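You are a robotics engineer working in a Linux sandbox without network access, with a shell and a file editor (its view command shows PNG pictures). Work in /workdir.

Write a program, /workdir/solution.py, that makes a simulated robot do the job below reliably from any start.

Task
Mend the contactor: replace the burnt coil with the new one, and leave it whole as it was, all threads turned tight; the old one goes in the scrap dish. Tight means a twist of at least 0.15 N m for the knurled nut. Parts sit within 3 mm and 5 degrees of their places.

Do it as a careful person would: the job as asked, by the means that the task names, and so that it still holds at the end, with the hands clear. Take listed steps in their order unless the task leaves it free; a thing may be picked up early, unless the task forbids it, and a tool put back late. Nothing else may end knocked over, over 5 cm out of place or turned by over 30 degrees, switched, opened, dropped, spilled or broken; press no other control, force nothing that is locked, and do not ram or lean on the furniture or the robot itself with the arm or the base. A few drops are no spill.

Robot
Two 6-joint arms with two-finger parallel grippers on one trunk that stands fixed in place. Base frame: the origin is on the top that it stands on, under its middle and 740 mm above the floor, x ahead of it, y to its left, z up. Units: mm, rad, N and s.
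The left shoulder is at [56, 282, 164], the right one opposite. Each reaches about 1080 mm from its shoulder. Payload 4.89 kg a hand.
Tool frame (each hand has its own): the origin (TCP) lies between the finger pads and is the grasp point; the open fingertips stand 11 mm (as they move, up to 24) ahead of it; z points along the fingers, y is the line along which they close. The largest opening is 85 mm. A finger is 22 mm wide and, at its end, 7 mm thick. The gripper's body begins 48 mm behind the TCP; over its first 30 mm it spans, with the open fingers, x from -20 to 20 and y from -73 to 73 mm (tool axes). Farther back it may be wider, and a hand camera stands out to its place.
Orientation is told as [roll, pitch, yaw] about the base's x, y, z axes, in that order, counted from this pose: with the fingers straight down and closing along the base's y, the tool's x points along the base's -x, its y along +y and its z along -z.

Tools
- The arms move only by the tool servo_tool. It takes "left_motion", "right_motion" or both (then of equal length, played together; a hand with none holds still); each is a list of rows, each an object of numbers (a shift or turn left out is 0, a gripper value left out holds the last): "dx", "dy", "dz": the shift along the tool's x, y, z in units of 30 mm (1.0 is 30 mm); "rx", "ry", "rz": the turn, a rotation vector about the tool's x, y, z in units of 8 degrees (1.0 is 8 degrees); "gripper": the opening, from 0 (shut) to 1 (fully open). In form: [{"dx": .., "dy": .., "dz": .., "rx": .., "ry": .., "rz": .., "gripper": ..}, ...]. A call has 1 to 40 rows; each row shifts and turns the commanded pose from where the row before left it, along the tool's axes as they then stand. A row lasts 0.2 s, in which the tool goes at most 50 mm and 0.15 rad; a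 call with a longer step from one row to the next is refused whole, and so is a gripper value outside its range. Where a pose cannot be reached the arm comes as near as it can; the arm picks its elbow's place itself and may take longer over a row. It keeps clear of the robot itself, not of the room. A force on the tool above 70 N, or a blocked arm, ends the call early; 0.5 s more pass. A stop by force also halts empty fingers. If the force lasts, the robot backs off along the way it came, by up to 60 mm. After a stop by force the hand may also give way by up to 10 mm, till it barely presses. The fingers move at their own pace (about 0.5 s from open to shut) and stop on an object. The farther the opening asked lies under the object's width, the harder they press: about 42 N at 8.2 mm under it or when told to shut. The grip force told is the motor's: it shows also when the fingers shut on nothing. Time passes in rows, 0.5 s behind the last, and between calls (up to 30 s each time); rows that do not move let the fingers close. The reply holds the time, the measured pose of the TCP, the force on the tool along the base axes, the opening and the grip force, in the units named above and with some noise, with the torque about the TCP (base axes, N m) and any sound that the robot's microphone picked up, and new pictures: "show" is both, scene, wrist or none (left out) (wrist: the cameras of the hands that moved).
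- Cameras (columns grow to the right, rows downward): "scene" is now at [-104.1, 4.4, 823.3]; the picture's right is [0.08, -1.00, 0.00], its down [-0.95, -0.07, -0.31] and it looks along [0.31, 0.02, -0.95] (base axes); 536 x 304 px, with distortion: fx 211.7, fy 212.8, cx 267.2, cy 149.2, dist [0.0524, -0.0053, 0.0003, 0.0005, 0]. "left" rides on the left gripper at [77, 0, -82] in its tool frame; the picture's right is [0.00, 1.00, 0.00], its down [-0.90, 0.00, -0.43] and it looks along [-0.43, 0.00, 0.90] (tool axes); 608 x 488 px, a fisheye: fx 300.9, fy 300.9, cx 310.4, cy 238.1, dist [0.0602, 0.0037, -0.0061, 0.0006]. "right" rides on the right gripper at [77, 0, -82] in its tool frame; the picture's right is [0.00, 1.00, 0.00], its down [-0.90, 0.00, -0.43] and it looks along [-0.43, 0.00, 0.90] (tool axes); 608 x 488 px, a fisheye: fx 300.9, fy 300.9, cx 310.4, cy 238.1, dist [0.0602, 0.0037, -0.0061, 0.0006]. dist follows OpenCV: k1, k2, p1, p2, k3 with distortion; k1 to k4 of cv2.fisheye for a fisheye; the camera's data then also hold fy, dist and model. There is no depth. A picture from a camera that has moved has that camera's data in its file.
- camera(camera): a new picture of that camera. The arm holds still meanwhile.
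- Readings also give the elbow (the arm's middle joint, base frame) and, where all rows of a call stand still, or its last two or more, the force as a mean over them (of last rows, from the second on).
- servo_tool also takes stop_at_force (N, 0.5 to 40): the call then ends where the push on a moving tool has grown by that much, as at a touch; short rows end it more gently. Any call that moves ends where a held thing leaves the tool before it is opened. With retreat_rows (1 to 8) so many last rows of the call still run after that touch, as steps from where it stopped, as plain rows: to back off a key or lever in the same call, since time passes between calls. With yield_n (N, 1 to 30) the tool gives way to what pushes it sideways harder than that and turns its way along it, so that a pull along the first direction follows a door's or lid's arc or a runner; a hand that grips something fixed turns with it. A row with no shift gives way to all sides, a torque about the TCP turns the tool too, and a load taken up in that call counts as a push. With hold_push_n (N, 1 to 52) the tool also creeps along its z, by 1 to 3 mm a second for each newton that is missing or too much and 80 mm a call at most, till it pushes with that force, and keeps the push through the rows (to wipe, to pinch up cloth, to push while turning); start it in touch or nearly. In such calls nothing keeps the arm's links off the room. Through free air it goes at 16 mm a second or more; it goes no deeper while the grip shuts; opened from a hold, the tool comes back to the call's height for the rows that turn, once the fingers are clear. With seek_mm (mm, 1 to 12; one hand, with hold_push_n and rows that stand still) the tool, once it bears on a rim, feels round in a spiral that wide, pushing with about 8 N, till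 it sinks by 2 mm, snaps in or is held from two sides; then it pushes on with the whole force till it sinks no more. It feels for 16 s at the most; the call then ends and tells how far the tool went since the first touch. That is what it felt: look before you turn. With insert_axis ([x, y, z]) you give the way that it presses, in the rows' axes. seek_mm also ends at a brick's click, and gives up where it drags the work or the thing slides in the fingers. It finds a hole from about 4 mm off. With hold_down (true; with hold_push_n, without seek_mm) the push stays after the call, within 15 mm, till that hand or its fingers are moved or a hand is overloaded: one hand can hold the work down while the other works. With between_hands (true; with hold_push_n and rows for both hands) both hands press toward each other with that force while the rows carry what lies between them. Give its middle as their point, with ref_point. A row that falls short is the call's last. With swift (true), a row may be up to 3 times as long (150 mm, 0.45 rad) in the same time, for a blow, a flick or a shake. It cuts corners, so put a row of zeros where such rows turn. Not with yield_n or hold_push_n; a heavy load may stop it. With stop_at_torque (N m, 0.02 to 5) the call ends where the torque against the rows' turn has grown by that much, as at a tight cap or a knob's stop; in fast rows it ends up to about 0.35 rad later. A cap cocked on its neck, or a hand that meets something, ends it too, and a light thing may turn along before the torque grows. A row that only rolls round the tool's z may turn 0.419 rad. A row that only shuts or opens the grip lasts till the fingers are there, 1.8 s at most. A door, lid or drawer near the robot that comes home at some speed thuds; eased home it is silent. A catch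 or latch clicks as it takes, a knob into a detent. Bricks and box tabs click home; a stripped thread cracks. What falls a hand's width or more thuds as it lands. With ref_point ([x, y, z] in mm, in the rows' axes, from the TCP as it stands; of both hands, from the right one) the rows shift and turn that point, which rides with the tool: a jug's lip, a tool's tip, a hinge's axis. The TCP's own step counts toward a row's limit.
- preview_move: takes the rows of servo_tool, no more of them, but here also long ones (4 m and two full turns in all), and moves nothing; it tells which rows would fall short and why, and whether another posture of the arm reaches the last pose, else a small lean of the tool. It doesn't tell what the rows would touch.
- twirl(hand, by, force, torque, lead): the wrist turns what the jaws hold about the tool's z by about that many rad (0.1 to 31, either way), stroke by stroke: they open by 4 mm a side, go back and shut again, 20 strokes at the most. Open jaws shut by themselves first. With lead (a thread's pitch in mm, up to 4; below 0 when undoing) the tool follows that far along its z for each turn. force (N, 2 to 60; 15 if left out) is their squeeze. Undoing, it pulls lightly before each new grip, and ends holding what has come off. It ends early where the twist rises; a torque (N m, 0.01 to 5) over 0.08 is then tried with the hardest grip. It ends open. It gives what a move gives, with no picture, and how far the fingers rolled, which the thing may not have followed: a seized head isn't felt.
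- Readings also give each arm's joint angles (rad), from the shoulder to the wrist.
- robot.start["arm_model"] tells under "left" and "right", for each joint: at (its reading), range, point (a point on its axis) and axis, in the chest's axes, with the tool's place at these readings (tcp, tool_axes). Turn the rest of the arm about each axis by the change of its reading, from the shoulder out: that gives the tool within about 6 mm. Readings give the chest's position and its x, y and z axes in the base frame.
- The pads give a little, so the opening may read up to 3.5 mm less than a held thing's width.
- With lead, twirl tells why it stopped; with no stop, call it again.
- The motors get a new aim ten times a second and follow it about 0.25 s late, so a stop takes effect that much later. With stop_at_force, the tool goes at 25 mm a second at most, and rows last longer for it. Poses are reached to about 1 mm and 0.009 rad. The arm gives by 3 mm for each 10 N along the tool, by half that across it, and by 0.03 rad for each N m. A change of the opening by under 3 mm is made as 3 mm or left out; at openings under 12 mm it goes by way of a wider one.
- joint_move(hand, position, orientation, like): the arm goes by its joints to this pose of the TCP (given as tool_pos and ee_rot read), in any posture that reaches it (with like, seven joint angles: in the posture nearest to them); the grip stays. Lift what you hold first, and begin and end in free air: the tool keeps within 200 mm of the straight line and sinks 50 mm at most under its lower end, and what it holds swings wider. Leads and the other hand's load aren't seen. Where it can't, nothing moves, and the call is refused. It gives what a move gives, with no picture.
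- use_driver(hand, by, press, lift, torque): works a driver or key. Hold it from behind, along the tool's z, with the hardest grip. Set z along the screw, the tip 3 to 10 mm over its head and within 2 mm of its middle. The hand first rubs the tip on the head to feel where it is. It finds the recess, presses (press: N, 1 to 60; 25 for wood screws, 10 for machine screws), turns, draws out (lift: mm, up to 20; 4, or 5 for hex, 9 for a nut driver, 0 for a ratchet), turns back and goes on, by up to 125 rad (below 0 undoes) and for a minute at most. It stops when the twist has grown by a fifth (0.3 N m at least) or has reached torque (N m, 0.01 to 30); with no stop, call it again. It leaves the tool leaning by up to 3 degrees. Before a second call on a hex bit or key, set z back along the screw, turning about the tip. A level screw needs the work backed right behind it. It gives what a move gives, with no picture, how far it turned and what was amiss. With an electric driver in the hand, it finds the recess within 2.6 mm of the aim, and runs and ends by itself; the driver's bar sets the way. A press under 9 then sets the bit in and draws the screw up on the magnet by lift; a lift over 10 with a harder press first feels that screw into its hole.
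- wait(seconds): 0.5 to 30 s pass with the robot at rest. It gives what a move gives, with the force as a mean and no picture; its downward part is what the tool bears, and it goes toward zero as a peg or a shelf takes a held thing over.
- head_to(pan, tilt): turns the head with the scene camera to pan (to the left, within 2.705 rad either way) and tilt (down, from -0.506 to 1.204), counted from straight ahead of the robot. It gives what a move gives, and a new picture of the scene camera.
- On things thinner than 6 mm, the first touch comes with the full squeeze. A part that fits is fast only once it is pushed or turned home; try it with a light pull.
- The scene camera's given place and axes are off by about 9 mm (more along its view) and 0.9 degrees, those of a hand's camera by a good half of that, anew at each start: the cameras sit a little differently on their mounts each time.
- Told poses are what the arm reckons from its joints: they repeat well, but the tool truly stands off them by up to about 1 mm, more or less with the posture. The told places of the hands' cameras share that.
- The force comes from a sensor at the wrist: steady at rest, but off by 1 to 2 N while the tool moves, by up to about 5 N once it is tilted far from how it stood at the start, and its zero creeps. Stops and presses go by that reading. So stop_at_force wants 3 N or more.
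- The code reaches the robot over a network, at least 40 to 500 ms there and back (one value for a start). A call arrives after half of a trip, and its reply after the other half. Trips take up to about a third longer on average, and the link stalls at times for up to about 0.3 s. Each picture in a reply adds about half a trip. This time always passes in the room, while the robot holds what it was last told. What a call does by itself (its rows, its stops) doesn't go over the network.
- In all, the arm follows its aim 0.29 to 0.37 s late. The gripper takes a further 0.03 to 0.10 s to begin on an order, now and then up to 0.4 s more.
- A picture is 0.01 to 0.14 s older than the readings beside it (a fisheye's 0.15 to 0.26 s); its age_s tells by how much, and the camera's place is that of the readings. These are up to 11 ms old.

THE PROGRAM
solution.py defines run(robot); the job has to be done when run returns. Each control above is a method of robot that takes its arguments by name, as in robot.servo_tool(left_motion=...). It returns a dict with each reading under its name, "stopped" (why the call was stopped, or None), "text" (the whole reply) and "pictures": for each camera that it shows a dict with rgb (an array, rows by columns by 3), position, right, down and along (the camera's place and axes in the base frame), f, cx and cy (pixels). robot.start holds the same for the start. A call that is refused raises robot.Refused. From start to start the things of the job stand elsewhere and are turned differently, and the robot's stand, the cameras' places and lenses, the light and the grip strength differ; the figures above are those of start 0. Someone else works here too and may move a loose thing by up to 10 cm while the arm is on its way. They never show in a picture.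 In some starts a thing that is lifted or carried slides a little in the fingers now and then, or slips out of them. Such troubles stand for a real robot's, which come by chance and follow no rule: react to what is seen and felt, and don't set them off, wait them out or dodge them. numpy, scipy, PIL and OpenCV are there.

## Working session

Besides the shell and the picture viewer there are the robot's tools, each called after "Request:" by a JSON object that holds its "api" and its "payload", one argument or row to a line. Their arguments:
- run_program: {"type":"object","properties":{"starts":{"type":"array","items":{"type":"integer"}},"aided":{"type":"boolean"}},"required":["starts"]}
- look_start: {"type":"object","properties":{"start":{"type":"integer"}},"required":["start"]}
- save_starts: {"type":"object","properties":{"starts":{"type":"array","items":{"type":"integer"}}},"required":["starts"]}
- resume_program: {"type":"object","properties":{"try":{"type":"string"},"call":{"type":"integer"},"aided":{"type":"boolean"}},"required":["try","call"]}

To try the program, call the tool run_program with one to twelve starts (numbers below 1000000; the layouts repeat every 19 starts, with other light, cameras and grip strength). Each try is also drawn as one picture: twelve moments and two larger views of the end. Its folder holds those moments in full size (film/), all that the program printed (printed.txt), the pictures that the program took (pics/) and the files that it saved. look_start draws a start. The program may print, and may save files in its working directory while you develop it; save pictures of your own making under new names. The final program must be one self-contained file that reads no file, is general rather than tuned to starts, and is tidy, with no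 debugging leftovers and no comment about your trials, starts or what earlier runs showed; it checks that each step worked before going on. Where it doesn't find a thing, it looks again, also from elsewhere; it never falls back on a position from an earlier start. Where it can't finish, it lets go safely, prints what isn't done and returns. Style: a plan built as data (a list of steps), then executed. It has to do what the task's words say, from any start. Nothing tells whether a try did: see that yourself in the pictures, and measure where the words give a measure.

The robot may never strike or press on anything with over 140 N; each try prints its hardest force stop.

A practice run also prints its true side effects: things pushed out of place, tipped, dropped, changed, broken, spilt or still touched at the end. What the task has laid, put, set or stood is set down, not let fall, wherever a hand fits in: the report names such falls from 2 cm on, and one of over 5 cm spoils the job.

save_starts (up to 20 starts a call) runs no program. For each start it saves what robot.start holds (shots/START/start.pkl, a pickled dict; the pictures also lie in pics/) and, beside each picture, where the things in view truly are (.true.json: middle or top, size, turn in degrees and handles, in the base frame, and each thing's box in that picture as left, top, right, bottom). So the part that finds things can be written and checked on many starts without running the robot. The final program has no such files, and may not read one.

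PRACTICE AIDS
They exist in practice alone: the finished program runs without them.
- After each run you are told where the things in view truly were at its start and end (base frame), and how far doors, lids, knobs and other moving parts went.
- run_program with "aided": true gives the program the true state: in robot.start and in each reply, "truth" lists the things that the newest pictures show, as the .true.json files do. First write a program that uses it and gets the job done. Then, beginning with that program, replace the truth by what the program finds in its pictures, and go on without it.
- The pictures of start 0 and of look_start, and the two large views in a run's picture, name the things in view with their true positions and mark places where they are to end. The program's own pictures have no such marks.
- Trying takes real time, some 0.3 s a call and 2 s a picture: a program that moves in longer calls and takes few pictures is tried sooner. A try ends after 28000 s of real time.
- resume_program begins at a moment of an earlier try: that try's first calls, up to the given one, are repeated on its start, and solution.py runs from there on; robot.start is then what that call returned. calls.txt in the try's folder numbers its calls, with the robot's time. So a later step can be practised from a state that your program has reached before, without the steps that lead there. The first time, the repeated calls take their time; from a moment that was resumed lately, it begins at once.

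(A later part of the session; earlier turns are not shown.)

```bash
cd /workdir && cat src/25_vision* src/40_bench*
```

```text
# ---------------------------------------------------------------- seeing

def rigid(change):
    return frame(change[:3], Rotation.from_rotvec(change[3:6]).as_matrix())


def sample(image, pixels):
    """Values of an image between its pixels, for a table of pixels."""
    pixels = pixels.astype(np.float32)
    return cv2.remap(image, pixels[..., 0], pixels[..., 1], cv2.INTER_LINEAR, borderMode=cv2.BORDER_REPLICATE)


class View:
    """A picture of a hand camera, with what is known of the robot in it."""

    def __init__(self, picture, mount, robot_solids):
        self.rgb = picture['rgb'].astype(np.float32)
        self.height, self.width = self.rgb.shape[:2]
        self.focus, self.middle = np.array([picture['f'], picture['fy']]), np.array([picture['cx'], picture['cy']])
        self.bend = np.r_[picture['dist'][::-1], 1.0]
        self.told, self.mount, self.robot_solids = camera_frame(picture), mount, robot_solids
        self.matches = {}

    @property
    def place(self):
        return self.told @ rigid(self.mount)

    @property
    def eye(self):
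        return self.place[:3, 3]

    def to_pixels(self, local):
        radius = np.hypot(local[..., 0], local[..., 1]) + 1e-9
        angle = np.minimum(np.arctan2(radius, local[..., 2]), 1.5)
        scale = angle * np.polyval(self.bend.astype(angle.dtype), angle * angle) / radius
        return local[..., :2] * scale[..., None] * self.focus.astype(angle.dtype) + self.middle.astype(angle.dtype)

    def project(self, points):
        place = self.place
        return self.to_pixels((points - place[:3, 3]) @ place[:3, :3])

    def rays(self, pixels):
        out = (pixels - self.middle) / self.focus
        radius = np.hypot(*out.T) + 1e-9
        angles = np.linspace(0, 1.5, 300)
        angle = np.interp(radius, angles * np.polyval(self.bend, angles ** 2), angles)
        return np.c_[out * (np.sin(angle) / radius)[:, None], np.cos(angle)] @ self.place[:3, :3].T

    def inside(self, pixels):
        return ((pixels > 3).all(-1) & (pixels < [self.width - 4, self.height - 4]).all(-1)
                & (np.linalg.norm(pixels - self.middle, axis=-1) < 1.08 * self.focus[0]))

    @cached_property
    def colours(self):
        """Redness, blueness and brightness of each pixel, counted from those of the green mat."""
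        logs = np.log(cv2.GaussianBlur(self.rgb, (0, 0), 0.6) + 8)
        colours = logs @ np.array([[1, 0, 1 / 3], [-1, -1, 1 / 3], [0, 1, 1 / 3]], np.float32)
        some = colours[::4, ::4].reshape(-1, 3)
        green = (some[:, 0] + some[:, 1] < -0.2) & (some[:, :2] < -0.02).all(1) & (some[:, 1] > -0.5)
        return colours - np.median(some[green] if green.sum() > 200 else some, 0)

    def match(self, material):
        """For each pixel, the log odds that it shows this material rather than just anything."""
        if material not in self.matches:
            odds = np.full((self.height, self.width), 0.0 if material == 'any' else 0.02, np.float32)
            for share, *numbers in COLOURS.get(material, ()):
                middle, spread = np.float32(numbers[:3]), np.float32(numbers[3:])
                miss = (((self.colours - middle) / spread) ** 2).sum(-1)
                odds += share * 0.03 / spread.prod() * (1 + miss / 6) ** -4.5
            self.matches[material] = odds if material == 'any' else np.log(odds)
        return self.matches[material]

    def trace(self, pixels, solids, mat):
        """The depth and the material of what these pixels should show."""
        solids = [s for s in solids if s.material != 'mat'] + self.robot_solids
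        eye, rays = self.eye, self.rays(pixels)
        depth, index = cast(solids, eye, rays)
        materials = np.array([MATERIALS.index(s.material) for s in solids] + [0])[index]
        floor = eye[2] / np.maximum(-rays[:, 2], 1e-3)
        on_mat = (index < 0) & self.inside(pixels)
        if mat is not None:
            on_mat &= ((eye + floor[:, None] * rays)[:, :2] @ mat[:, :2].T + mat[:, 2]).max(1) < 0
        materials[on_mat] = MATERIALS.index('mat')
        return np.where(self.inside(pixels), np.minimum(depth, floor + 20), 0), materials


class Evidence:
    """What a view says for a model standing somewhere before the things that are known."""

    def __init__(self, view, model, solids, mat):
        self.view, self.model = view, model
        size = (view.width, view.height)
        columns, rows = np.meshgrid(np.arange(view.width // 4) * 4 + 1.5, np.arange(view.height // 4) * 4 + 1.5)
        depth, behind = (v.reshape(rows.shape) for v in view.trace(np.c_[columns.ravel(), rows.ravel()], solids, mat))
        self.depth = cv2.resize(depth.astype(np.float32), size, interpolation=cv2.INTER_NEAREST)

        def region(index):
            mask = cv2.resize((behind == index).astype(np.uint8), size, interpolation=cv2.INTER_NEAREST)
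            return cv2.dilate(mask, np.ones((5, 5), np.uint8)) > 0
        known = np.max([np.where(region(i), view.match(MATERIALS[i]), -9) for i in np.unique(behind)], 0)
        best = np.where(region(0), 0, 3).astype(np.float32)
        self.used = np.unique(model.skin[2])
        self.gains = []
        for material in (MATERIALS[index] for index in self.used):
            if material == 'mat':
                gain = np.clip(view.match('mat'), -3, 0) * region(MATERIALS.index('mat'))
            else:
                gain = np.clip(view.match(material) - np.maximum(known, -2), -3, best)
            self.gains.append(gain.astype(np.float32))
        self.blurred = {}

    def score(self, places, count, blur, least=-3):
        """For each place, the gain summed over the model's outline, per area of its bounding circle."""
        view, model = self.view, self.model
        points, normals, materials, seen = model.skin
        blur *= view.focus[0] / np.median(np.linalg.norm(places[:, :3, 3] - view.eye, axis=1))
        blur = 2 * int(2 ** np.round(np.log2(max(blur, 0.5)))) + 1
        if (blur, least) not in self.blurred:
            self.blurred[blur, least] = np.array([cv2.blur(gain.clip(least), (blur, blur)) for gain in self.gains])
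        share = len(points) / min(count, len(points))
        points, normals = np.float32(points[:count]), np.float32(normals[:count])
        layer = np.searchsorted(self.used, materials[:count])
        scores = []
        for some in np.array_split(np.linalg.inv(view.place) @ places, len(places) * count // 200000 + 1):
            axes, shift = np.float32(some[:, :3, :3]), np.float32(some[:, :3, 3])
            local = points @ axes.transpose(0, 2, 1) + shift[:, None]
            eyes = -(shift[:, None] @ axes)[:, 0]
            run = np.sqrt((local * local).sum(-1))
            facing = np.maximum(eyes @ normals.T - (points * normals).sum(1), 0) / run
            facing *= seen[np.argmax((eyes - model.middle) @ DIRECTIONS.T, 1), :count]
            pixels = np.rint(view.to_pixels(local)).astype(np.int32)
            column, row = np.clip(pixels[..., 0], 0, view.width - 1), np.clip(pixels[..., 1], 0, view.height - 1)
            facing *= run < self.depth[row, column] + 6
            scores.append((facing * self.blurred[blur, least][layer, row, column]).sum(1))
        return np.concatenate(scores) * share / (100 * PI)


def edge_points(view, model, place, solids, mat):
    """The model's edges that the view should show: points, normals in the picture, materials on both sides."""
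    eye = carry(np.linalg.inv(place), view.eye)
    spacing = np.clip(np.linalg.norm(eye) / 100, 1.2, 6)
    points, directions = (np.vstack(column) for column in zip(
        *[solid.edges(eye, spacing) for solid in model.solids if solid.material != 'mat']))
    pixels = view.project(carry(place, points))
    along = view.project(carry(place, points + 0.1 * directions)) - pixels
    length = np.linalg.norm(along, axis=1)
    normals = along[:, ::-1] * [1, -1] / (length[:, None] + 1e-9)
    run = np.linalg.norm(points - eye, axis=1)
    probes = (pixels + np.array([-1.8, -0.3, 0.3, 1.8])[:, None, None] * normals).reshape(-1, 2)
    depth, materials = (v.reshape(4, -1) for v in view.trace(probes, model.at(place) + solids, mat))
    keep = (np.abs(depth[1:3] - run).min(0) < 1 + run / 100) & (depth[1:3].min(0) > run - 2 - run / 80)
    keep &= (materials[0] == materials[1]) & (materials[2] == materials[3]) & (length * run > 0.04 * view.focus[0])
    steps = np.diff(depth[..., None] * view.rays(probes).reshape(4, -1, 3), axis=0)
    steps /= np.linalg.norm(steps, axis=-1, keepdims=True) + 1e-9
    keep &= (materials[1] != materials[2]) | ((steps[:-1] * steps[1:]).sum(-1).min(0) < 0.97)
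    return points[keep], normals[keep], materials[1:3, keep]


def match_edges(view, pixels, normals, materials, reach):
    """For each edge point, how far along its normal the picture's edge lies, and how sure that is."""
    offsets = np.arange(-2 * reach - 4, 2 * reach + 5) / 2
    line = pixels[:, None] + offsets[:, None] * normals[:, None]
    values = sample(view.rgb, line)
    slope = np.linalg.norm(values[:, 2:] - values[:, :-2], axis=-1)[:, 2:-2]
    contrast = slope / (6 + 0.06 * values.mean(-1)[:, 3:-3])
    before, peak, after = slope[:, :-2], slope[:, 1:-1], slope[:, 2:]
    sure = (contrast ** 2 / (1 + contrast ** 2))[:, 1:-1] * (peak >= before) * (peak > after)
    for side, part in zip(materials, (line[:, :-8], line[:, 8:])):
        for index in np.unique(side):
            sure[side == index] /= 1 + np.exp(-sample(view.match(MATERIALS[index]), part[side == index]) - 1)
    best = np.arange(len(sure)), np.argmax(sure * np.exp(-(offsets[4:-4] / (reach + 1)) ** 2), 1)
    bow = 2 * peak[best] - before[best] - after[best] + 1e-6
    return offsets[4:-4][best[1]] + np.clip((after[best] - before[best]) / bow, -1, 1) / 4, sure[best]


def nudged(places, model, changes, axes):
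    """Places shifted along these axes and turned round them about the model's middle."""
    turned = Rotation.from_rotvec(changes[..., 3:6] @ axes.T).as_matrix() @ places[..., :3, :3]
    out = np.zeros(turned.shape[:-2] + (4, 4))
    out[..., :3, :3], out[..., 3, 3] = turned, 1
    out[..., :3, 3] = places[..., :3, 3] + (places[..., :3, :3] - turned) @ model.middle + changes[..., :3] @ axes.T
    return out


def fit_edges(views, model, place, spread, solids, mat, reaches=(4, 3, 2), mount=None, axes=np.eye(3)):
    """Moves a model till its edges lie on the pictures'. The spread tells how far it may shift and turn.
    Returns the place and the share of its edges that were found. If a mount is given, it is fitted too."""
    spread = np.r_[spread, MOUNT_SPREAD * (mount is not None)]
    free, change, found = np.flatnonzero(spread), np.zeros(12), 0.0
    if mount is not None:
        change[6:] = mount

    def apply(values):
        change[free] = values * spread[free]
        if mount is not None:
            mount[:] = change[6:]
        return nudged(place, model, change, axes)
    values = change[free] / spread[free]
    for reach in reaches:
        now, pairs = apply(values), []
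        for view in views:
            points, normals, materials = edge_points(view, model, now, solids, mat)
            if len(points) > 5:
                pixels = view.project(carry(now, points))
                offsets, sure = match_edges(view, pixels, normals, materials, reach)
                pairs.append((view, points, normals, pixels + offsets[:, None] * normals, sure,
                              np.where(materials[0] == materials[1], 0.3, 1)))
        if not pairs:
            return place, 0.0
        sure, worth = (np.concatenate([pair[i] for pair in pairs]) for i in (4, 5))

        def misses(values):
            now = apply(values)
            return np.concatenate([((view.project(carry(now, points)) - goals) * normals).sum(1)
                                   for view, points, normals, goals, *_ in pairs])
        miss = misses(values)
        slopes = np.transpose([misses(values + 0.01 * unit) - miss for unit in np.eye(len(free))]) * 100
        step = np.zeros(len(free))
        for scale in np.geomspace(reach, reach / 3, 6):
            weighed = slopes.T * sure * worth / (1 + ((miss + slopes @ step) / scale) ** 2) ** 2
            step = -np.linalg.solve(weighed @ slopes + np.eye(len(free)), weighed @ miss + values)
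        values = values + step
        found = (sure * worth * np.exp(-((miss + slopes @ step) / 1.2) ** 2)).sum() / (worth.sum() + 10)
    return apply(values), found


def apart(places, model, limit, count):
    """The indices of the first places that each put the model somewhere else."""
    marks = places[:, None, :3, 3] + (model.middle + model.radius * 0.6 * np.eye(3)[2 * model.round:]) \
        @ places[:, :3, :3].transpose(0, 2, 1)
    left, chosen = np.arange(len(places)), []
    while len(left) and len(chosen) < count:
        chosen.append(left[0])
        left = left[np.linalg.norm(marks[left] - marks[left[0]], axis=-1).max(1) > limit]
    return chosen


def scores(evidence, places, *options):
    return np.mean([one.score(places, *options) for one in evidence], 0)


def climb(evidence, places, spread, count):
    """From so many of the most promising places, climbs to those that the evidence speaks for most."""
    model, chance, step = evidence[0].model, np.random.default_rng(0), max(spread[:3])
    order = np.argsort(-scores(evidence, places, 200, step))[:3000]
    places = places[order[apart(places[order], model, 1.5 * step, count)]]
    for shrink in 0.72 ** np.arange(9):
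        changes = chance.normal(size=(len(places), 32, 6)) * spread * shrink
        changes[:, 0] = 0
        tries = nudged(np.repeat(places, 32, 0), model, changes.reshape(-1, 6), np.eye(3))
        score = scores(evidence, tries, 900, step * shrink / 2).reshape(-1, 32)
        order = np.argsort(-score.max(1))
        places = tries[order * 32 + score.argmax(1)[order]]
        places = places[apart(places, model, 2.5, max(int(count * shrink ** 0.6), 4))]
    return places


@dataclass
class Sighting:
    place: np.ndarray
    colours: float
    edges: float

    @property
    def score(self):
        return self.colours + 2 * self.edges


def mark_in_front(views, model, place, solids):
    """The place, turned half round if the pictures show the model's mark on its other side."""
    mark, vote = model.mark, 0.0
    for view, side in product(views if mark else (), SIGNS):
        along, up = -side * np.linspace(0, 12, 21), np.linspace(-1.5, 1.5, 5)
        bands = carry(place, [grid_points([side * mark.x], along, z + up) for z in (mark.height, mark.plain)])
        way = view.eye - bands
        run, pixels = np.linalg.norm(way, axis=-1), view.project(bands)
        clarity = np.mean(side * way @ place[:3, 0] * view.focus[0] / run ** 2) - mark.least_pixels_per_mm
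        depth = view.trace(pixels.reshape(-1, 2), model.at(place) + solids, None)[0]
        if clarity > 0 and np.mean(np.abs(depth - run.ravel()) < 2) > 0.8:
            marked, plain = sample(view.colours, pixels)[..., 0].mean(1)
< truncated lines 282-304 >
...t__(self):
        self.free, self.blocked = np.zeros((2, 240, 300), bool)
        self.border, self.far_edge = None, 0.0

    def add(self, view):
        cells = np.dstack([*np.indices(self.free.shape) * self.CELL, np.zeros(self.free.shape)]) + [*self.CORNER, 0]
        pixels = view.project(cells)
        self.free |= ndimage.binary_opening(view.inside(pixels) & (sample(view.match('mat'), pixels) > 0),
                                            np.ones((3, 3)))
        patches = ndimage.label(self.free)[0]
        large = self.free & (np.bincount(patches.ravel()) > 400)[patches]
        if large.any():
            self.border = ConvexHull(cells[large][:, :2]).equations
            self.far_edge = cells[large.sum(1) > 40, 0, 0].max(initial=0)

    def block(self, middle, reach):
        low, high = (np.rint((middle + sign * reach - self.CORNER) / self.CELL).astype(int) for sign in SIGNS)
        self.blocked[low[0]:high[0], low[1]:high[1]] = True

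    def covers(self, points):
        cells = np.rint((points[..., :2] - self.CORNER) / self.CELL).astype(int)
        cells = np.clip(cells, 0, np.subtract(self.free.shape, 1))
        return (self.free & ~self.blocked)[cells[..., 0], cells[..., 1]]


def camera_frame(picture):
    axes = np.transpose([picture['right'], picture['down'], picture['along']])
    return frame(picture['position'], Rotation.from_matrix(axes).as_matrix())


MOUNT_SPREAD = np.array([4, 4, 8, 0.008, 0.008, 0.008])

# ---------------------------------------------------------------- what is known of the bench

@dataclass(eq=False)
class Thing:
    """A thing on the bench. Its doubt tells by how much its place may be wrong."""
    name: str
    model: Model
    crisp: float                # the share of its edges that a good picture shows at the least
    place: np.ndarray = None
    doubt: float = np.inf

    @property
    def middle(self):
        return carry(self.place, self.model.middle)

    @property
    def points(self):
        return carry(self.place, self.model.hull)

    def bulk(self, place):
        model = self.model
        return Solid('any', place @ frame(model.middle), model.size / 2, round=model.round)


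@dataclass(eq=False, kw_only=True)
class Part(Thing):
    seat: tuple                 # its place in the contactor
    entry: float                # the height of its foot where it begins to engage
    grip: float                 # the height of the TCP above its foot in the straight grip
    pinch: float                # the height of the middle of the faces that the pads press on
    face: float                 # how far those faces reach round their middle
    slides: tuple               # how far it may slide up and down in the fingers and still be fitted
    covers: str = None          # the loose part that it hides once it is fitted
    mishap: bool = False        # whether something went wrong when it was last held
    touch: float = 0.0          # how much too early it met something when it was last lowered
    spot: np.ndarray = None     # the pose of the tool at the place that is kept free for it

    @property
    def straight_hold(self):
        return frame([0, 0, self.grip], TOOL_DOWN)


def make_parts():
    nut = dict(entry=100, grip=26.5, pinch=13.35, face=3.65, slides=(-4.5, 4))
    coil = dict(seat=(0, 0, 16), entry=42, grip=33, pinch=14, face=12, slides=(-2, 9))
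    return [Part('near nut', NUT, 0.2, seat=(*STUDS[0], 86), **nut),
            Part('far nut', NUT, 0.2, seat=(*STUDS[1], 86), **nut),
            Part('cover', COVER, 0.35, seat=(0, 0, 24), entry=100, grip=47, pinch=31, face=26, slides=(-5, 20),
                 covers='armature'),
            Part('armature', ARMATURE, 0.16, seat=(0, 0, 38), entry=46, grip=33, pinch=30, face=5, slides=(-8, 12),
                 covers='new coil'),
            Part('burnt coil', BURNT_COIL, 0.15, **coil), Part('new coil', NEW_COIL, 0.16, **coil)]


def shift_between(model, place, other):
    """How far the model's corners move from one place to the other."""
    corners = np.array([[0, 0, 0], [0, 0, model.high[2]]]) if model.round else model.hull
    return np.linalg.norm(carry(place, corners) - carry(other, corners), axis=1).max()


class Bench:
    """The things, where they are, and how pictures tell that."""
    DISH_FLOOR, THREAD = 4.0, 5.0

    def __init__(self):
        self.mat = Mat()
        self.base, self.dish = Thing('contactor', BASE, 0.3), Thing('scrap dish', DISH, 0.05)
        self.leaflet = Thing('leaflet', LEAFLET, 0.05)
        self.parts = {part.name: part for part in make_parts()}

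    def scenery(self, without=None):
        """The solids that pictures should show."""
        solids = [solid for thing in (self.base, self.dish, *self.parts.values())
                  if thing is not without and not thing.doubt for solid in thing.model.at(thing.place)]
        if self.leaflet is not without and not self.leaflet.doubt:
            solids += [replace(solid, material='any') for solid in LEAFLET.at(self.leaflet.place)[:2]]
        return solids

    def obstacles(self, without=None):
        """The solids to keep away from, among them the wall behind the mat."""
        solids = [solid.grown(margin) for thing, margin in ((self.base, 0), (self.dish, 0), (self.leaflet, 8))
                  if not thing.doubt for solid in thing.model.at(thing.place) if solid.half.min() > 1]
        if not self.leaflet.doubt:
            wall = max(self.mat.far_edge - 20, self.leaflet.points[:, 0].max())
            solids.append(box('any', (wall, wall + 300), 2000, (0, 2000)))
        return solids + CAMERA_STAND + [part.bulk(part.place).grown(part.doubt) for part in self.parts.values()
                                        if part is not without and part.doubt < np.inf]

    def seat(self, part):
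        return self.base.place @ frame(part.seat)

    def seats(self, part):
        """The places of a part in its seat; for a nut, those along its thread."""
        rises = np.linspace(0, self.THREAD, 3) if part.model.round else [0]
        return [self.seat(part) @ frame(rise * UP) for rise in rises]

    def seated(self, part):
        """Whether a part sits in its seat; a nut may be anywhere on its thread."""
        offset = np.linalg.inv(self.seat(part)) @ part.place
        if part.model.round:
            return np.hypot(*offset[:2, 3]) < 2.2 and offset[2, 3] < self.THREAD + 2.5 and tilt_of(offset) < 0.15
        turned = wrap(yaw_of(offset), 2 * PI if part.model.mark else PI)
        return np.linalg.norm(offset[:3, 3]) < 2.4 and abs(turned) < 0.07 and tilt_of(offset) < 0.07

    def on_contactor(self, part):
        return gaps(BASE.at(self.base.place)[:1], np.vstack([part.points, part.middle]) * [1, 1, 0]).min() < 1

    def in_dish(self, part):
        inside = np.abs(carry(np.linalg.inv(self.dish.place), part.points)[:, :2]) < DISH.high[:2]
        return inside.all() and part.points[:, 2].min() < self.DISH_FLOOR + 4

    def has_room(self, part, point):
        """Whether nothing is known to lie where a part would stand at this point."""
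        return gaps(self.obstacles(part), np.r_[point[:2], 3], 150.0) > np.hypot(*part.model.size[:2]) / 2 + 8

    def border(self, thing):
        return None if thing is self.leaflet else self.mat.border

    def evidence(self, thing, views, model=None):
        return [Evidence(view, model or thing.model, self.scenery(thing), self.border(thing)) for view in views]

    def sight(self, thing, evidence, places, spread, **options):
        """Fits the edges from each of these places; the best sighting first."""
        views, sightings = [one.view for one in evidence], []
        for place in places:
            place, edges = fit_edges(views, evidence[0].model, place, spread, self.scenery(thing), self.border(thing),
                                     **options)
            sightings.append(Sighting(place, scores(evidence, place[None], 9000, 0)[0], edges))
        return sorted(sightings, key=lambda sighting: -sighting.score)

    def accept(self, thing, views, sighting, expected=False):
        """Takes a sighting for true if it is clear; less will do where it only confirms what was expected."""
        ease = 0.6 if expected else 1.0
        good = sighting.edges > np.interp(sighting.colours, [-0.1, 0.3 * ease],
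                                          [max(thing.crisp * 1.8, 0.28), thing.crisp * ease], left=np.inf)
        if good:
            thing.place = mark_in_front(views, thing.model, sighting.place, self.scenery(thing))
        thing.doubt = 0.0 if good else np.inf
        return good

    def locate(self, thing, views):
        """Measures a thing that should lie near its known place; tells whether it is there."""
        model, evidence, known = thing.model, self.evidence(thing, views), thing.place
        if model.round and self.seated(thing):
            places = nudged(self.seat(thing), model, np.outer(np.arange(-1, 16, 0.5), np.eye(6)[2]), np.eye(3))
            places = [places[np.argmax(scores(evidence, places, 1500, 0))], *self.seats(thing)]
            spread = [0.35, 0.35, 2, 0, 0, 0]
        else:
            changes = [[*point, 0, 0, 0.12 * step]
                       for point, step in product(square_of_points([0, 0], 12, 4, 0), range(-2, 3))]
            places = climb(evidence, nudged(known, model, np.array(changes), np.eye(3)),
                           np.array([2, 2, 0, 0, 0, 0.06]), count=8)
            places, spread = [known, *places[:2]], [2, 2, 0, 0, 0, 0.05]
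        best = self.sight(thing, evidence, places, spread)[0]
        return self.accept(thing, views, best, shift_between(model, known, best.place) < 2.5)

    def scan(self, thing, views, middle, reach, ups=(UP,), turns=None, model=None):
        """Sightings of a thing anywhere round a point, the best first."""
        model = model or thing.model
        step = np.clip(model.radius / 4, 7, 25)
        turns = np.arange(0, 2 * PI, 2 * step / model.radius) if turns is None else turns
        places = model.laid(lying_places(model, square_of_points(middle, reach, step, 0), ups, turns), 0)
        if len(ups) > 1:
            places = np.vstack([places, lying_places(
                model, square_of_points(self.base.place[:2, 3], 70, step, np.arange(25, 130, 18)), ups, turns)])
        evidence, found = self.evidence(thing, views, model), []
        promise, middles = scores(evidence, places, 200, step / 2, -0.5), places[:, :3] @ np.r_[model.middle, 1]
        for count in (20, 10, 6, 6):
            near = np.linalg.norm(middles - middles[np.argmax(promise)], axis=1) < model.radius + step
            found += list(climb(evidence, places[near], np.array([step / 2, step / 2, 0, 0, 0, step / model.radius]),
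                                count)[:count // 6])
            promise[near] = -np.inf
        return self.sight(thing, evidence, found, [3, 3, 0, 0, 0, 0.05])

    def relocate(self, thing, views):
        """Measures an upright thing that may have been moved; tells whether it is seen."""
        best = self.scan(thing, views, thing.middle, 120)[0]
        return self.accept(thing, views, best, np.linalg.norm((best.place - thing.place)[:2, 3]) < 4)

    def watch_dish(self, view):
        """Measures the dish anew if a view shows it well, since a falling part may have shifted it."""
        best = self.scan(self.dish, [view], self.dish.middle, 120)[0]
        if best.colours > 0.8 and best.edges > 0.12:
            self.dish.place = best.place

    def examine(self, part, views, last):
        """Makes out from several sides how a part lies, turned least from its last place; tells whether it could."""
        model, evidence, middle = part.model, self.evidence(part, views), part.middle
        step, turns, sightings = max(model.radius / 5, 6), np.arange(12) * PI / 6, []
        to_floor = gaps(DISH.at(self.dish.place)[1:] + BASE.at(self.base.place)[:1], middle * [1, 1, 0])
        floors = [0.0] * int(to_floor > 0) + [self.DISH_FLOOR] * int(to_floor < 15)
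        for up, floor in product(model.rests, floors):
            places = model.laid(lying_places(model, square_of_points(middle, 5.5 * step, step, 0), [up], turns), floor)
            places = climb(evidence, places, np.array([step / 2, step / 2, 0, 0, 0, 0.15]), count=8)
            sightings += self.sight(part, evidence, places[:2], [2, 2, 0, 0, 0, 0.05])
        if np.linalg.norm((middle - self.base.place[:3, 3])[:2]) < 90:
            sightings += self.sight(part, evidence, self.seats(part), [0.7, 0.7, 2 * model.round, 0, 0, 0.02])
        best = max(sightings, key=lambda sighting: sighting.score)
        free = self.sight_freely(part, evidence, middle)
        best = free if free.score > best.score + 0.12 else best
        if (best.place * last)[:3, :2].sum() < 0:
            best.place = best.place @ HALF_ROUND
        return self.accept(part, views, best)

    def sight_freely(self, part, evidence, middle):
        """The best sighting of a part that may lean or hang in any way."""
        model, step = part.model, max(part.model.radius / 4, 9)
        heights = np.arange(8, max(middle[2], 60) + 70, step)
        places = lying_places(model, square_of_points(middle, 4.5 * step, step, heights), DIRECTIONS[5::22], [0, 1, 2])
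        middle = carry(climb(evidence, places, np.repeat([step / 2, 0.4], 3), count=10)[0], model.middle)
        middles, found = square_of_points(middle, 5, 5, middle[2] + np.array([-5, 0, 5])), []
        for ups in np.split(DIRECTIONS, 3):
            places = lying_places(model, middles, ups, np.arange(1 if model.round else 12) * PI / 6)
            found += list(climb(evidence, places, np.repeat([2.5, 0.14], 3), count=30)[:4])
        best = self.sight(part, evidence, found, np.repeat([4, 0.15], 3), reaches=(9, 6, 4, 3, 2))[0].place
        flipped = best @ frame(model.middle, TOOL_DOWN) @ frame(-model.middle)
        return self.sight(part, evidence, [best, flipped], np.repeat([2, 0.08], 3))[0]

    def measure_held(self, part, view, axes):
        """Measures a part in the fingers, along which it may have slid; tells whether it is seen there."""
        model, evidence, known = part.model, self.evidence(part, [view]), part.place
        still = self.sight(part, evidence, [known], [0.7, 0.5, 0.5, 0.005, 0.015, 0.015], axes=axes)[0]
        slides = nudged(known, model, np.outer(np.arange(-14, 36), np.eye(6)[2]), axes)
        slid = self.sight(part, evidence, slides[[np.argmax(evidence[0].score(slides, 1500, 0))]],
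                          [0.8, 0.5, 2, 0.01, 0.04, 0.015], axes=axes)[0]
        way = abs((slid.place - known)[:3, 3] @ axes[:, 2])
        best = slid if slid.score > still.score + (0.04 if way > 1.5 else 0.2) else still
        seen = best.colours > -0.3 and best.edges > part.crisp * (0.7 if best is still else 0.9)
        if seen:
            part.place = mark_in_front([view], model, best.place, self.scenery(part))
        return seen
```

```bash
cd /workdir && cat src/30_arm* src/50_planner*
```

```text
# ---------------------------------------------------------------- the arm

def rod_distance(points, start, end):
    """For each pose, how far its points are from the line between its start and end."""
    points, along = points - start[:, None], (end - start)[:, None]
    share = np.clip((points * along).sum(-1) / (along ** 2).sum(-1), 0, 1)
    return np.linalg.norm(points - share[..., None] * along, axis=-1)


def rows_between(start, end, shift, swing):
    """The rows of servo_tool that lead straight from one pose to another."""
    rows = []
    for before, after in pairwise([start, *between(start, end, shift, swing)]):
        axes = tool_axes(before)
        change = np.r_[axes.T @ (after - before)[:3] / 30,
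                       Rotation.from_matrix(axes.T @ tool_axes(after)).as_rotvec() / np.radians(8)]
        rows.append({key: float(value) for key, value in zip(('dx', 'dy', 'dz', 'rx', 'ry', 'rz'), change)
                     if abs(value) > 1e-9})
    return rows


class Hand:
    """One arm with its gripper: keeps track of the commanded pose and moves in straight lines."""

    def __init__(self, robot, side):
        self.robot, self.side = robot, side
        self.inward = -1 if side == 'left' else 1
        model = robot.start['arm_model'][side]
        joints = np.array(model['point'])
        self.hub = np.r_[joints[0, :2], robot.start['chest position'][2]]
        self.length = np.sqrt(np.linalg.norm(joints[5] - model['tcp']) ** 2 - 100 ** 2)
        self.offset = abs((joints[5] - joints[0]) @ model['axis'][1])
        self.part = self.hold = None
        self.reply = robot.start
        self.aim = self.pose

    def reading(self, name):
        return np.array(self.reply[f'{self.side}_{name}'], float)

    @property
    def width(self):
        return float(self.reading('width'))

    @property
    def place(self):
        axes = Rotation.from_euler('xyz', self.reading('ee_rot')).as_matrix() @ TOOL_DOWN
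        return frame(self.reading('tool_pos'), axes)

    @property
    def pose(self):
        angles, (_, pitch, yaw) = self.reading('joint angles'), self.reading('ee_rot')
        wound = self.inward * (angles[0] - angles[6])
        return np.r_[self.reading('tool_pos'), wound + wrap(yaw - wound), pitch]

    def posture(self, poses):
        """The arm at these poses: its joints' places, its heading, and its slack to the limits."""
        poses = np.atleast_2d(poses)
        along = tool_axes(poses)[:, :, 2]
        wrist = poses[:, :3] - self.length * along
        out = (wrist - self.hub)[:, :2]
        radius = np.maximum(np.hypot(*out.T), self.offset + 1)
        heading = np.arctan2(out[:, 1], out[:, 0]) - self.inward * np.arcsin(self.offset / radius)
        ahead = np.c_[np.cos(heading), np.sin(heading), 0 * heading]
        across = self.inward * np.cross(UP, ahead)
        bend = wrist - 100 * self.inward * unit(np.cross(along, across))
        reach = np.c_[((bend - self.hub) * ahead).sum(1), bend[:, 2] - self.hub[2]]
        span = np.hypot(*reach.T)
        lift = np.arctan2(reach[:, 1], reach[:, 0]) + np.arccos(
            np.clip((425 ** 2 + span ** 2 - 392 ** 2) / (2 * 425 * span), -1, 1))
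        elbow = self.hub + 425 * (np.cos(lift)[:, None] * ahead + np.sin(lift)[:, None] * UP)
        slack = np.minimum.reduce([(span - 152) * 3, 790 - span, (2.9 - lift) * 200,
                                   (WRIST_TURN - np.abs(poses[:, 3] - heading)) * 1000 + 30])
        return dict(across=across, elbow=elbow, bend=bend, wrist=wrist, heading=heading, slack=slack)

    def shoulder(self):
        """The arm's foot, shoulder and upper arm as they stand."""
        arm = self.posture(self.aim)
        across, elbow = arm['across'][0], arm['elbow'][0]
        return [drum('any', self.hub[:2], 78, (0, 230)),
                bar(self.hub, self.hub + 150 * across, (64, 64), UP, round=True, beyond=60),
                bar(self.hub + 138 * across, elbow + 138 * across, (58, 58), across, round=True, beyond=60)]

    def clearance(self, poses, width, obstacles, load=()):
        """For each pose, the least gap between the arm (with a load) and itself or an obstacle."""
        poses = np.atleast_2d(poses)
        arm = self.posture(poses)
        across, elbow, bend, wrist = (arm[name] for name in ('across', 'elbow', 'bend', 'wrist'))
        skin = np.vstack([gripper_points(round(width)), np.reshape(load, (-1, 3))])
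        skin = poses[:, None, :3] + skin @ tool_axes(poses).transpose(0, 2, 1)
        end, hub = bend - self.offset * across, self.hub + 0 * across
        forearm = np.stack([end + share * (elbow - end) for share in (0, 0.2, 0.4, 0.6)]
                           + [end - 15 * across, bend - 65 * across, bend, (bend + wrist) / 2, wrist], 1)
        own = np.minimum.reduce([rod_distance(skin[:, ::3], hub * [1, 1, 0], hub) - 84,
                                 rod_distance(skin[:, ::3], hub, hub + 160 * across) - 72,
                                 rod_distance(skin[:, ::3], hub + 138 * across, elbow + 138 * across) - 60])
        return np.minimum.reduce([arm['slack'], own.min(1), gaps(obstacles, skin).min(1),
                                  gaps(obstacles, forearm, 80.0).min(1) - 48])

    def wound(self, pose):
        """The same pose with its yaw brought into the wrist's range."""
        pose = np.array(pose, float)
        heading = self.posture(pose)['heading'][0]
        pose[3] = heading + wrap(pose[3] - heading)
        return pose

    def reaches(self, stops, leading=0):
        """Asks the robot whether the arm can pass through these poses; so many leading ones do not count."""
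        legs = [rows_between(start, end, 200, 0.8) for start, end in pairwise([self.aim, *stops])]
        try:
            text = self.robot.preview_move(**{f'{self.side}_motion': sum(legs, [])})['text']
        except self.robot.Refused:
            return False
        short = re.findall(r'\d+', ''.join(re.findall(r'fall short: ([^(]*)', text)))
        return all(int(row) <= sum(map(len, legs[:leading])) for row in short)

    def rows_to(self, pose, step=45.0):
        """Rows that lead straight from the commanded pose to this one, which they make the commanded one."""
        start, self.aim = self.aim, np.asarray(pose, float)
        rolls = np.allclose(np.delete(self.aim - start, 3), 0) and abs(start[4]) < 1e-9
        return rows_between(start, self.aim, step, 0.41 if rolls and not self.part else 0.14)

    def play(self, rows, **options):
        """Runs the rows; returns why they were stopped, or None."""
        for first in range(0, len(rows), 40):
            self.reply = self.robot.servo_tool(**{f'{self.side}_motion': rows[first:first + 40]}, **options)
            stopped = self.reply['stopped']
            if stopped and 'left the tool' in stopped:
                raise Failure(stopped)
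            if stopped:
                return stopped
        return None

    def follow(self, poses, step=45.0, width=None):
        """Moves through free air along these poses and checks that the tool has arrived."""
        rows = [row for pose in poses for row in self.rows_to(pose, step) + [{}]]
        if width is not None:
            rows[0]['gripper'] = float(width / FULL_OPEN)
        stopped = self.play(rows + [{}])
        miss = self.pose - self.aim
        if stopped or np.linalg.norm(miss[:3]) > 5 or np.abs(miss[3:]).max() > 0.06:
            raise Failure(f'the arm did not get to {np.round(self.aim, 1)} ({stopped})')

    def reset(self):
        """Makes the commanded pose known again after a call that changed it by itself."""
        self.aim = self.pose
        self.aim[4] *= abs(self.aim[4]) > 0.05
        try:
            self.reply = self.robot.joint_move(hand=self.side, position=self.aim[:3].tolist(),
                                               orientation=[0, float(self.aim[4]), float(wrap(self.aim[3]))],
                                               like=self.reading('joint angles').tolist())
        except self.robot.Refused:
            pass

    def settle(self, pose):
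        """Comes to a pose exactly, in short steps from above that each take out the last one's error."""
        for height, trust in ((4.0, 0.0), (2.0, 0.6), (0.0, 0.3)):
            goal = raised(pose, height)
            self.follow([goal], step=20)
            self.aim = goal + trust * (self.pose - goal) * [1, 1, 1, 0, 0]

    def feel_to(self, height, force=4.0, step=4.0):
        """Moves straight up or down to a height and stops at a touch; tells whether there was one."""
        if not self.play(self.rows_to(raised(self.aim, height - self.aim[2]), step), stop_at_force=force):
            return False
        self.aim = raised(self.aim, self.pose[2] - height)
        return True

    def lower(self, expected, lowest, force=4.0, step=4.0):
        """Goes down till it touches something; a touch well above the expected height is felt for twice."""
        last = np.inf
        while self.feel_to(lowest, force, step) and expected + 3 < self.pose[2] < last - 2:
            last = self.pose[2]
        return self.pose[2] - expected

    def grip(self, width):
        self.play([{'gripper': float(min(width / FULL_OPEN, 1))}])

# ---------------------------------------------------------------- planning

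def best_first(options, gap_of, least, enough):
    """Of (merit, option) pairs, the options that leave a gap, the best first; wider gaps count up to enough."""
    waiting = []
    for merit, option in sorted(options, key=lambda pair: -pair[0]):
        while waiting and waiting[-1][0] >= merit + enough:
            yield waiting.pop()[1]
        gap = gap_of(option)
        if gap >= least:
            insort(waiting, (merit + min(gap, enough), option), key=lambda pair: pair[0])
    yield from (option for _, option in reversed(waiting))


def lowest(points, pitch):
    """The height of the lowest of these points of the tool frame, counted from the TCP."""
    return (points @ tool_axes([0, 0, 0, 0, pitch])[2]).min()


@dataclass
class Grasp:
    pose: np.ndarray
    opening: float
    width: float
    hold: np.ndarray
    swing: float = 0.0          # the change of pitch that stands the part up, or brings it nearer to that
    straight: bool = False      # whether the part can go into its seat in this grip


class Planner:
    """Finds clear ways, viewpoints, grasps and free places."""
    HOVER = 36.0
    RISES = (0, 15, 30, 45, 60, 85, 120, 170, 240, -50, -100, -150)
    PITCHES = (0, 0.15, -0.15, 0.3, -0.3, 0.55, -0.55, 0.75, -0.75, 0.95, 1.1)

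    def __init__(self, hand, idle, bench):
        self.hand, self.idle, self.bench = hand, idle, bench
        self.chance = np.random.default_rng(0)
        self.failed = []

    def obstacles(self, without=None):
        return self.bench.obstacles(without or self.hand.part) + [solid.grown(15) for solid in self.idle.shoulder()]

    def load(self):
        """Points round the held part, in the tool frame."""
        part = self.hand.part
        if not part:
            return ()
        points = np.vstack([part.model.hull, part.model.skin[0][:150]])
        return carry(self.hand.hold, points + part.doubt * unit(points - part.model.middle))

    def in_reach(self, *poses):
        """Whether the robot itself holds these poses, which lie near each other, to be in reach."""
        aim, first = self.hand.aim, poses[0]
        middle = np.array([300, 0, 350, np.clip(first[3], -3, 1.5), 0])
        lead = [np.r_[aim[:2], 350, aim[3:]], middle, raised(first, 120)]
        return self.hand.reaches([*lead, first + [0, 0, 1, 0, 0], *poses], len(lead) + 1)

    def first_in_reach(self, options, poses_of, what):
        for _, option in zip(range(80), options):
            if self.in_reach(*poses_of(option)):
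                return option
        raise Failure(f'there is no {what}')

    def detours(self, first, last):
        """Stops to try between two poses at one height, the plainest first."""
        yield []
        base = self.bench.base
        if self.hand.part:
            for side, end in product(SIGNS, (first, last)):
                yield [np.r_[carry(base.place, side * np.array([44, 72, 0]))[:2], end[2:]]]
        yield [np.r_[first[:3], last[3:]]]
        yield [np.r_[last[:3], first[3:]]]
        for count in (1, 2) * 8:
            stops = first + np.sort(self.chance.random((count, 5)), 0) * (last - first)
            stops[:, :2] += self.chance.normal(0, 70, (count, 2))
            stops[:, 4] *= self.chance.integers(2)
            yield list(stops)

    def way_to(self, goal, width):
        """The stops of the lowest clear way that leads up, across and down to a pose, or else of any clear way."""
        hand, obstacles, load = self.hand, self.obstacles() + [TABLE], self.load()
        start, goal = hand.aim, np.asarray(goal, float)

        def gap(*stops):
            poses = np.vstack([stops[0]] + [between(a, b, 10, 0.1) for a, b in pairwise(stops)])
            return hand.clearance(poses, width, obstacles, load).min()
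        ends = [min(gap(end), 4) - 1 for end in (start, goal)]
        margins = (12, 4) if not hand.part else (20, 6, 2) if hand.part.doubt else (6, 2)
        for least, rise in product(margins, self.RISES):
            first, last = (np.r_[end[:2], max(start[2], goal[2]) + rise, end[3:]] for end in (start, goal))
            if min(gap(first), gap(last)) < least or gap(start, first) < ends[0] or gap(last, goal) < ends[1]:
                continue
            for detour in self.detours(first, last):
                way = [first, *detour, last, goal]
                way = [stop for before, stop in pairwise([start, *way]) if not np.allclose(before, stop)] or [goal]
                if gap(first, *detour, last) >= least and hand.reaches(way):
                    return way
        for count in (1, 2, 3) * 60:
            shares = np.sort(self.chance.random((count, 5)), 0)
            way = [*self.chance.normal(start + shares * (goal - start), [60, 60, 40, 0.3, 0.2]), goal]
            if gap(start, *way) >= max(min(ends), 1) and hand.reaches(way):
                return way
        raise Failure(f'there is no clear way to {np.round(goal, 1)}')

    def visible(self, pose, thing):
        """The share of a thing that the camera should see from a pose."""
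        eye = carry(tool_frame(pose), CAMERA_AT)
        ways = thing.middle + 0.45 * thing.model.radius * DIRECTIONS[:60:2] - eye
        depth = cast(self.bench.scenery(thing) + CAMERA_STAND, eye, unit(ways))[0]
        return np.mean(depth > np.linalg.norm(ways, axis=1) - 8)

    def viewpoint(self, thing, others=(), distance=150.0):
        """A pose from which to look at a thing, from another side than from the other poses."""
        hand, obstacles, options = self.hand, self.obstacles() + [TABLE], []
        for yaw, pitch, more in product(np.arange(12) * PI / 6, (0, 0.35, -0.25), (0, 45, 100, 170)):
            axes = tool_axes([0, 0, 0, yaw, pitch])
            eye = thing.middle - (distance + thing.model.radius + more) * axes @ CAMERA_ALONG
            pose = hand.wound(np.r_[eye - axes @ CAMERA_AT, yaw, pitch])
            novelty = min([np.linalg.norm((tool_axes(other) - axes) @ CAMERA_ALONG) for other in others] + [0.7])
            options.append((80 * self.visible(pose, thing) + 70 * novelty - 0.15 * more - 10 * abs(pitch)
                            - 2 * abs(pose[3] - hand.aim[3]), pose))
        return self.first_in_reach(
            best_first(options, lambda pose: hand.clearance(pose, FULL_OPEN, obstacles)[0], 13, 15),
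            lambda pose: [pose], f'place from which to see the {thing.name}')

    def closing_lines(self, part):
        """Lines along which the fingers may close: (merit, line, the part's axis along it or None)."""
        axes = part.place[:3, :3]
        around = [np.array([np.cos(angle), np.sin(angle), 0]) for angle in np.arange(12) * PI / 6]
        if part.model.round and abs(axes[2, 2]) > 0.98:
            return [(0, line, 1) for line in around]
        own = [(unit(np.cross(axes[:, 2], UP)), 1)] if part.model.round else zip(axes.T, range(3))
        return [(2 * (axis == 1) - 20 * abs(line[2]), sign * line, axis) for line, axis in own for sign in SIGNS
                if abs(line[2]) < 0.72] + [(-30, line, None) for line in around]

    def swings(self, part, place, yaw, axis):
        """Changes of pitch after a grasp, as (merit, swing): they stand the part up or lay it on its side."""
        if axis not in (0, 1):
            return [(0, 0.0)]
        up = turn(-yaw) @ place[:3, 2]
        upright = -np.arctan2(up[0], up[2])
        swings = [(50, upright * (abs(upright) > 0.03)), (0, 0.0)]
        for merit, side in ((32, 1.1), (28, 1.3), (24, 1.55), (20, 1.7)) if part.model.round else ((30, PI / 2),):
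            swings += [(merit, wrap(upright + sign * side)) for sign in SIGNS if abs(upright) > side + 0.4]
        return swings

    def grasp_options(self, part):
        """All ways to take a part, as (merit, grasp)."""
        model, options = part.model, []
        overlaps = (12, 9, 7, 5, 3.5) if model.round else (24, 16, 10, 6)
        for merit, line, axis in self.closing_lines(part):
            yaw, level = np.arctan2(-line[0], line[1]), unit(line * [1, 1, 0])
            pinch = carry(part.place, part.pinch * UP if axis == 1 else model.middle)
            aligned = frame(pinch, Rotation.align_vectors([level], [line])[0].as_matrix()) @ frame(-pinch) @ part.place
            width, spread = np.ptp(carry(aligned, model.hull) @ level), (part.points - pinch) @ level
            pinch = pinch + (spread.min() + spread.max()) / 2 * level
            swings, tip = self.swings(part, aligned, yaw, axis), fingertip(width)
            for spare in (16, 9):
                opening = min(np.ptp(spread) + spare, FULL_OPEN)
                if opening < np.ptp(spread) + 4:
                    continue
                if axis == 1 and tilt_of(part.place) < 0.06:
                    backward = not model.round and line @ part.place[:3, 1] < 0
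                    pose = self.hand.wound(np.r_[part.place[:3, 3] + part.grip * UP, yaw, 0])
                    hold = np.linalg.inv(tool_frame(pose)) @ part.place
                    options.append((110 - 15 * backward + 0.2 * spare - abs(pose[3]),
                                    Grasp(pose, opening, width, hold, straight=True)))
                for pitch in self.PITCHES:
                    axes = tool_axes([0, 0, 0, yaw, pitch])
                    wound = self.hand.wound(np.r_[pinch, yaw, pitch])[3]
                    face = part.face * (abs(axes[:, 2] @ aligned[:3, 2]) if model.round else 1)
                    for overlap, aside in product(overlaps, (0, 6, -6) if pitch else (0,)):
                        pose = np.r_[pinch - axes @ [aside, 0, tip + face - overlap], wound, pitch]
                        hold = np.linalg.inv(frame(pose[:3], axes)) @ aligned
                        worth = merit + 0.2 * spare + 0.6 * overlap - 0.3 * abs(aside) - 0.5 * abs(wound)
                        options += [(worth + gain - 4 * (pitch ** 2 + (pitch + swing) ** 2),
                                     Grasp(pose, opening, width, hold, swing))
                                    for gain, swing in swings if -0.83 < pitch + swing < 1.17]
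        return options

    def grasp(self, part, place, stand_up=True):
        """The best way to take a part at a place; grasps that have failed before come last."""
        hand, obstacles, part = self.hand, self.obstacles(part), replace(part, place=place)
        around = obstacles + [solid for solid in part.model.at(part.place) if solid.half.min() > 0.5]

        def gap_of(grasp):
            shut, pitch = gripper_points(round(grasp.width)), grasp.pose[4]
            if grasp.pose[2] + lowest(shut, pitch) < 1.5:
                return -1
            swung = tool_frame([0, 0, 0, 0, pitch + grasp.swing]) @ grasp.hold
            fall = carry(swung, part.model.hull)[:, 2].min() - lowest(shut, pitch + grasp.swing)
            if grasp.swing and fall > (6 if tilt_of(swung) > 0.5 else 0):
                return -1
            gap = min(hand.clearance(grasp.pose, grasp.opening, around)[0], 9 - fall)
            if gap > 0:
                above = [raised(grasp.pose, by) for by in (10, 22, 35, 50, 70)]
                gap = min(gap, hand.clearance(above, grasp.opening, around).min(),
                          hand.clearance(grasp.pose, grasp.width, obstacles)[0])
            return gap

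        def tries(grasp):
            return sum(np.linalg.norm((grasp.pose - pose) * [1, 1, 1, 40, 40]) < 8 for pose in self.failed)
        options = [(merit - 35 * tries(grasp), grasp) for merit, grasp in self.grasp_options(part)
                   if stand_up or abs(grasp.swing) < 0.5]
        return self.first_in_reach(best_first(options, gap_of, 1.5, 9), lambda grasp: [grasp.pose],
                                   f'room for the fingers round the {part.name}')

    def push_way(self, part):
        """Two poses between which the shut fingers ease a part out of a place where they cannot take it."""
        hand, obstacles, options = self.hand, self.obstacles(part) + [TABLE], []
        points = carry(part.place, part.model.skin[0])
        for yaw, depth in product(np.arange(12) * PI / 6, (20, 13, 7)):
            ahead, tips = turn(yaw)[:, 0], points[:, 2].max() - depth
            top = points[points[:, 2] > tips]
            beyond = gaps(obstacles[:-1], (part.middle + 70 * ahead) * [1, 1, 0], 60.0)
            for back, side in product((20, 35, 50), (0, PI)):
                start = top.mean(0) + (((top - top.mean(0)) @ ahead).min() - back) * ahead
                start = hand.wound(np.r_[start[:2], tips + fingertip(0), yaw + side, 0])
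                options.append((beyond + depth - 0.2 * back, (start, start + np.r_[(back + 30) * ahead, 0, 0])))

        def gap_of(way):
            return min(hand.clearance(between(*way, 8, 1), 0, obstacles).min(),
                       hand.clearance(way[0], 0, [part.bulk(part.place)])[0])
        return self.first_in_reach(best_first(options, gap_of, 2.5, 6), lambda way: way,
                                   f'room for the fingers at the {part.name}')

    def leads_on(self, part, place):
        """Whether a part at this place could be taken in the straight grip, or else be stood up."""
        try:
            grasp = self.grasp(part, place)
        except Failure:
            return False
        return grasp.straight or grasp.swing != 0

    def free_spot(self, part, hold, pitch, near):
        """A pose of the tool that sets a part down on the mat, where it can be taken up again."""
        hand, bench, model = self.hand, self.bench, part.model
        lying = tool_frame([0, 0, 0, 0, pitch]) @ hold
        points, upright = carry(lying, model.hull), tilt_of(lying) < 0.25
        foot = np.r_[carry(lying, model.middle)[:2], points[:, 2].min()]
        radius = np.hypot(*(points - foot)[:, :2].T).max()
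        obstacles = self.obstacles(part) + [other.bulk(tool_frame(other.spot) @ other.straight_hold)
                                            for other in bench.parts.values() if other.spot is not None]
        spots = square_of_points(near, 320, 16 if upright else 32, 0)
        patch = (radius + 12) * DIRECTIONS[::3] * [1, 1, 0]
        room = gaps(obstacles, spots + 3 * UP, 150.0) - radius
        usable = (room > 16) & bench.mat.covers(spots[:, None] + patch).all(1)
        aligned = 0.0 if model.round or not upright else yaw_of(bench.base.place) - yaw_of(lying)
        merits = np.minimum(room, 55) - 0.15 * np.linalg.norm((spots - near)[:, :2], axis=1)
        options = [(merit - (12 if upright else 1) * abs(angle),
                    np.r_[spot - turn(aligned + angle) @ foot, aligned + angle, pitch])
                   for merit, spot in zip(merits[usable], spots[usable]) for angle in np.arange(-3, 5) * PI / 4]

        def gap_of(pose):
            pose = hand.wound(pose)
            return hand.clearance([pose, raised(pose, 60)], min(2 * radius + 6, FULL_OPEN), obstacles,
                                  carry(hold, model.hull)).min()
        poses = [hand.wound(pose) for pose in islice(best_first(options, gap_of, 7, 28), 60)]
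        useful = (pose for pose in poses if all(self.leads_on(part, settled(tool_frame(pose) @ hold, 0))
                                                for settled in (model.rested, model.laid)))
        return self.first_in_reach(chain(useful, poses), lambda pose: [pose], f'free place for the {part.name}')

    def dish_spot(self):
        """A pose of the tool that sets the held part down in the middle of the dish."""
        hand, dish, options = self.hand, self.bench.dish, []
        for yaw, pitch in product(np.arange(12) * PI / 6, [hand.aim[4], 0.3, -0.3, 0.55, -0.55]):
            place = tool_frame([0, 0, 0, yaw + hand.aim[3], pitch]) @ hand.hold
            foot = np.r_[carry(place, hand.part.model.middle)[:2], carry(place, hand.part.model.hull)[:, 2].min()]
            pose = hand.wound(np.r_[dish.place[:3, 3] + Bench.DISH_FLOOR * UP - foot, yaw + hand.aim[3], pitch])
            options.append((-abs(pose[3] - hand.aim[3]) - 80 * abs(pitch - hand.aim[4]), pose))
        obstacles = self.obstacles()
        return self.first_in_reach(
            best_first(options, lambda pose: hand.clearance([raised(pose, 12), raised(pose, 50)], hand.width + 12,
                                                            obstacles).min(), 4, 15),
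            lambda pose: [pose], 'way into the dish')

    def stroke_range(self, pose):
        """The yaws between which the hand can turn freely at a nut."""
        hand = self.hand
        poses = np.tile(pose, (60, 1))
        poses[:, 3] = hand.posture(pose)['heading'][0] + np.linspace(-WRIST_TURN, WRIST_TURN, 60)
        others = [solid for solid in self.obstacles() if np.hypot(*(solid.place[:2, 3] - pose[:2])) > 45]
        for least in (12, 22):
            runs, count = ndimage.label(hand.clearance(poses, 38, others) > least)
            free = poses[runs == 1 + np.argmax(np.bincount(runs)[1:])] if count else []
            if len(free) > 8 and self.in_reach(free[0], free[-1]):
                return free[0, 3], free[-1, 3]
        raise Failure('there is no room to turn the nut')
```

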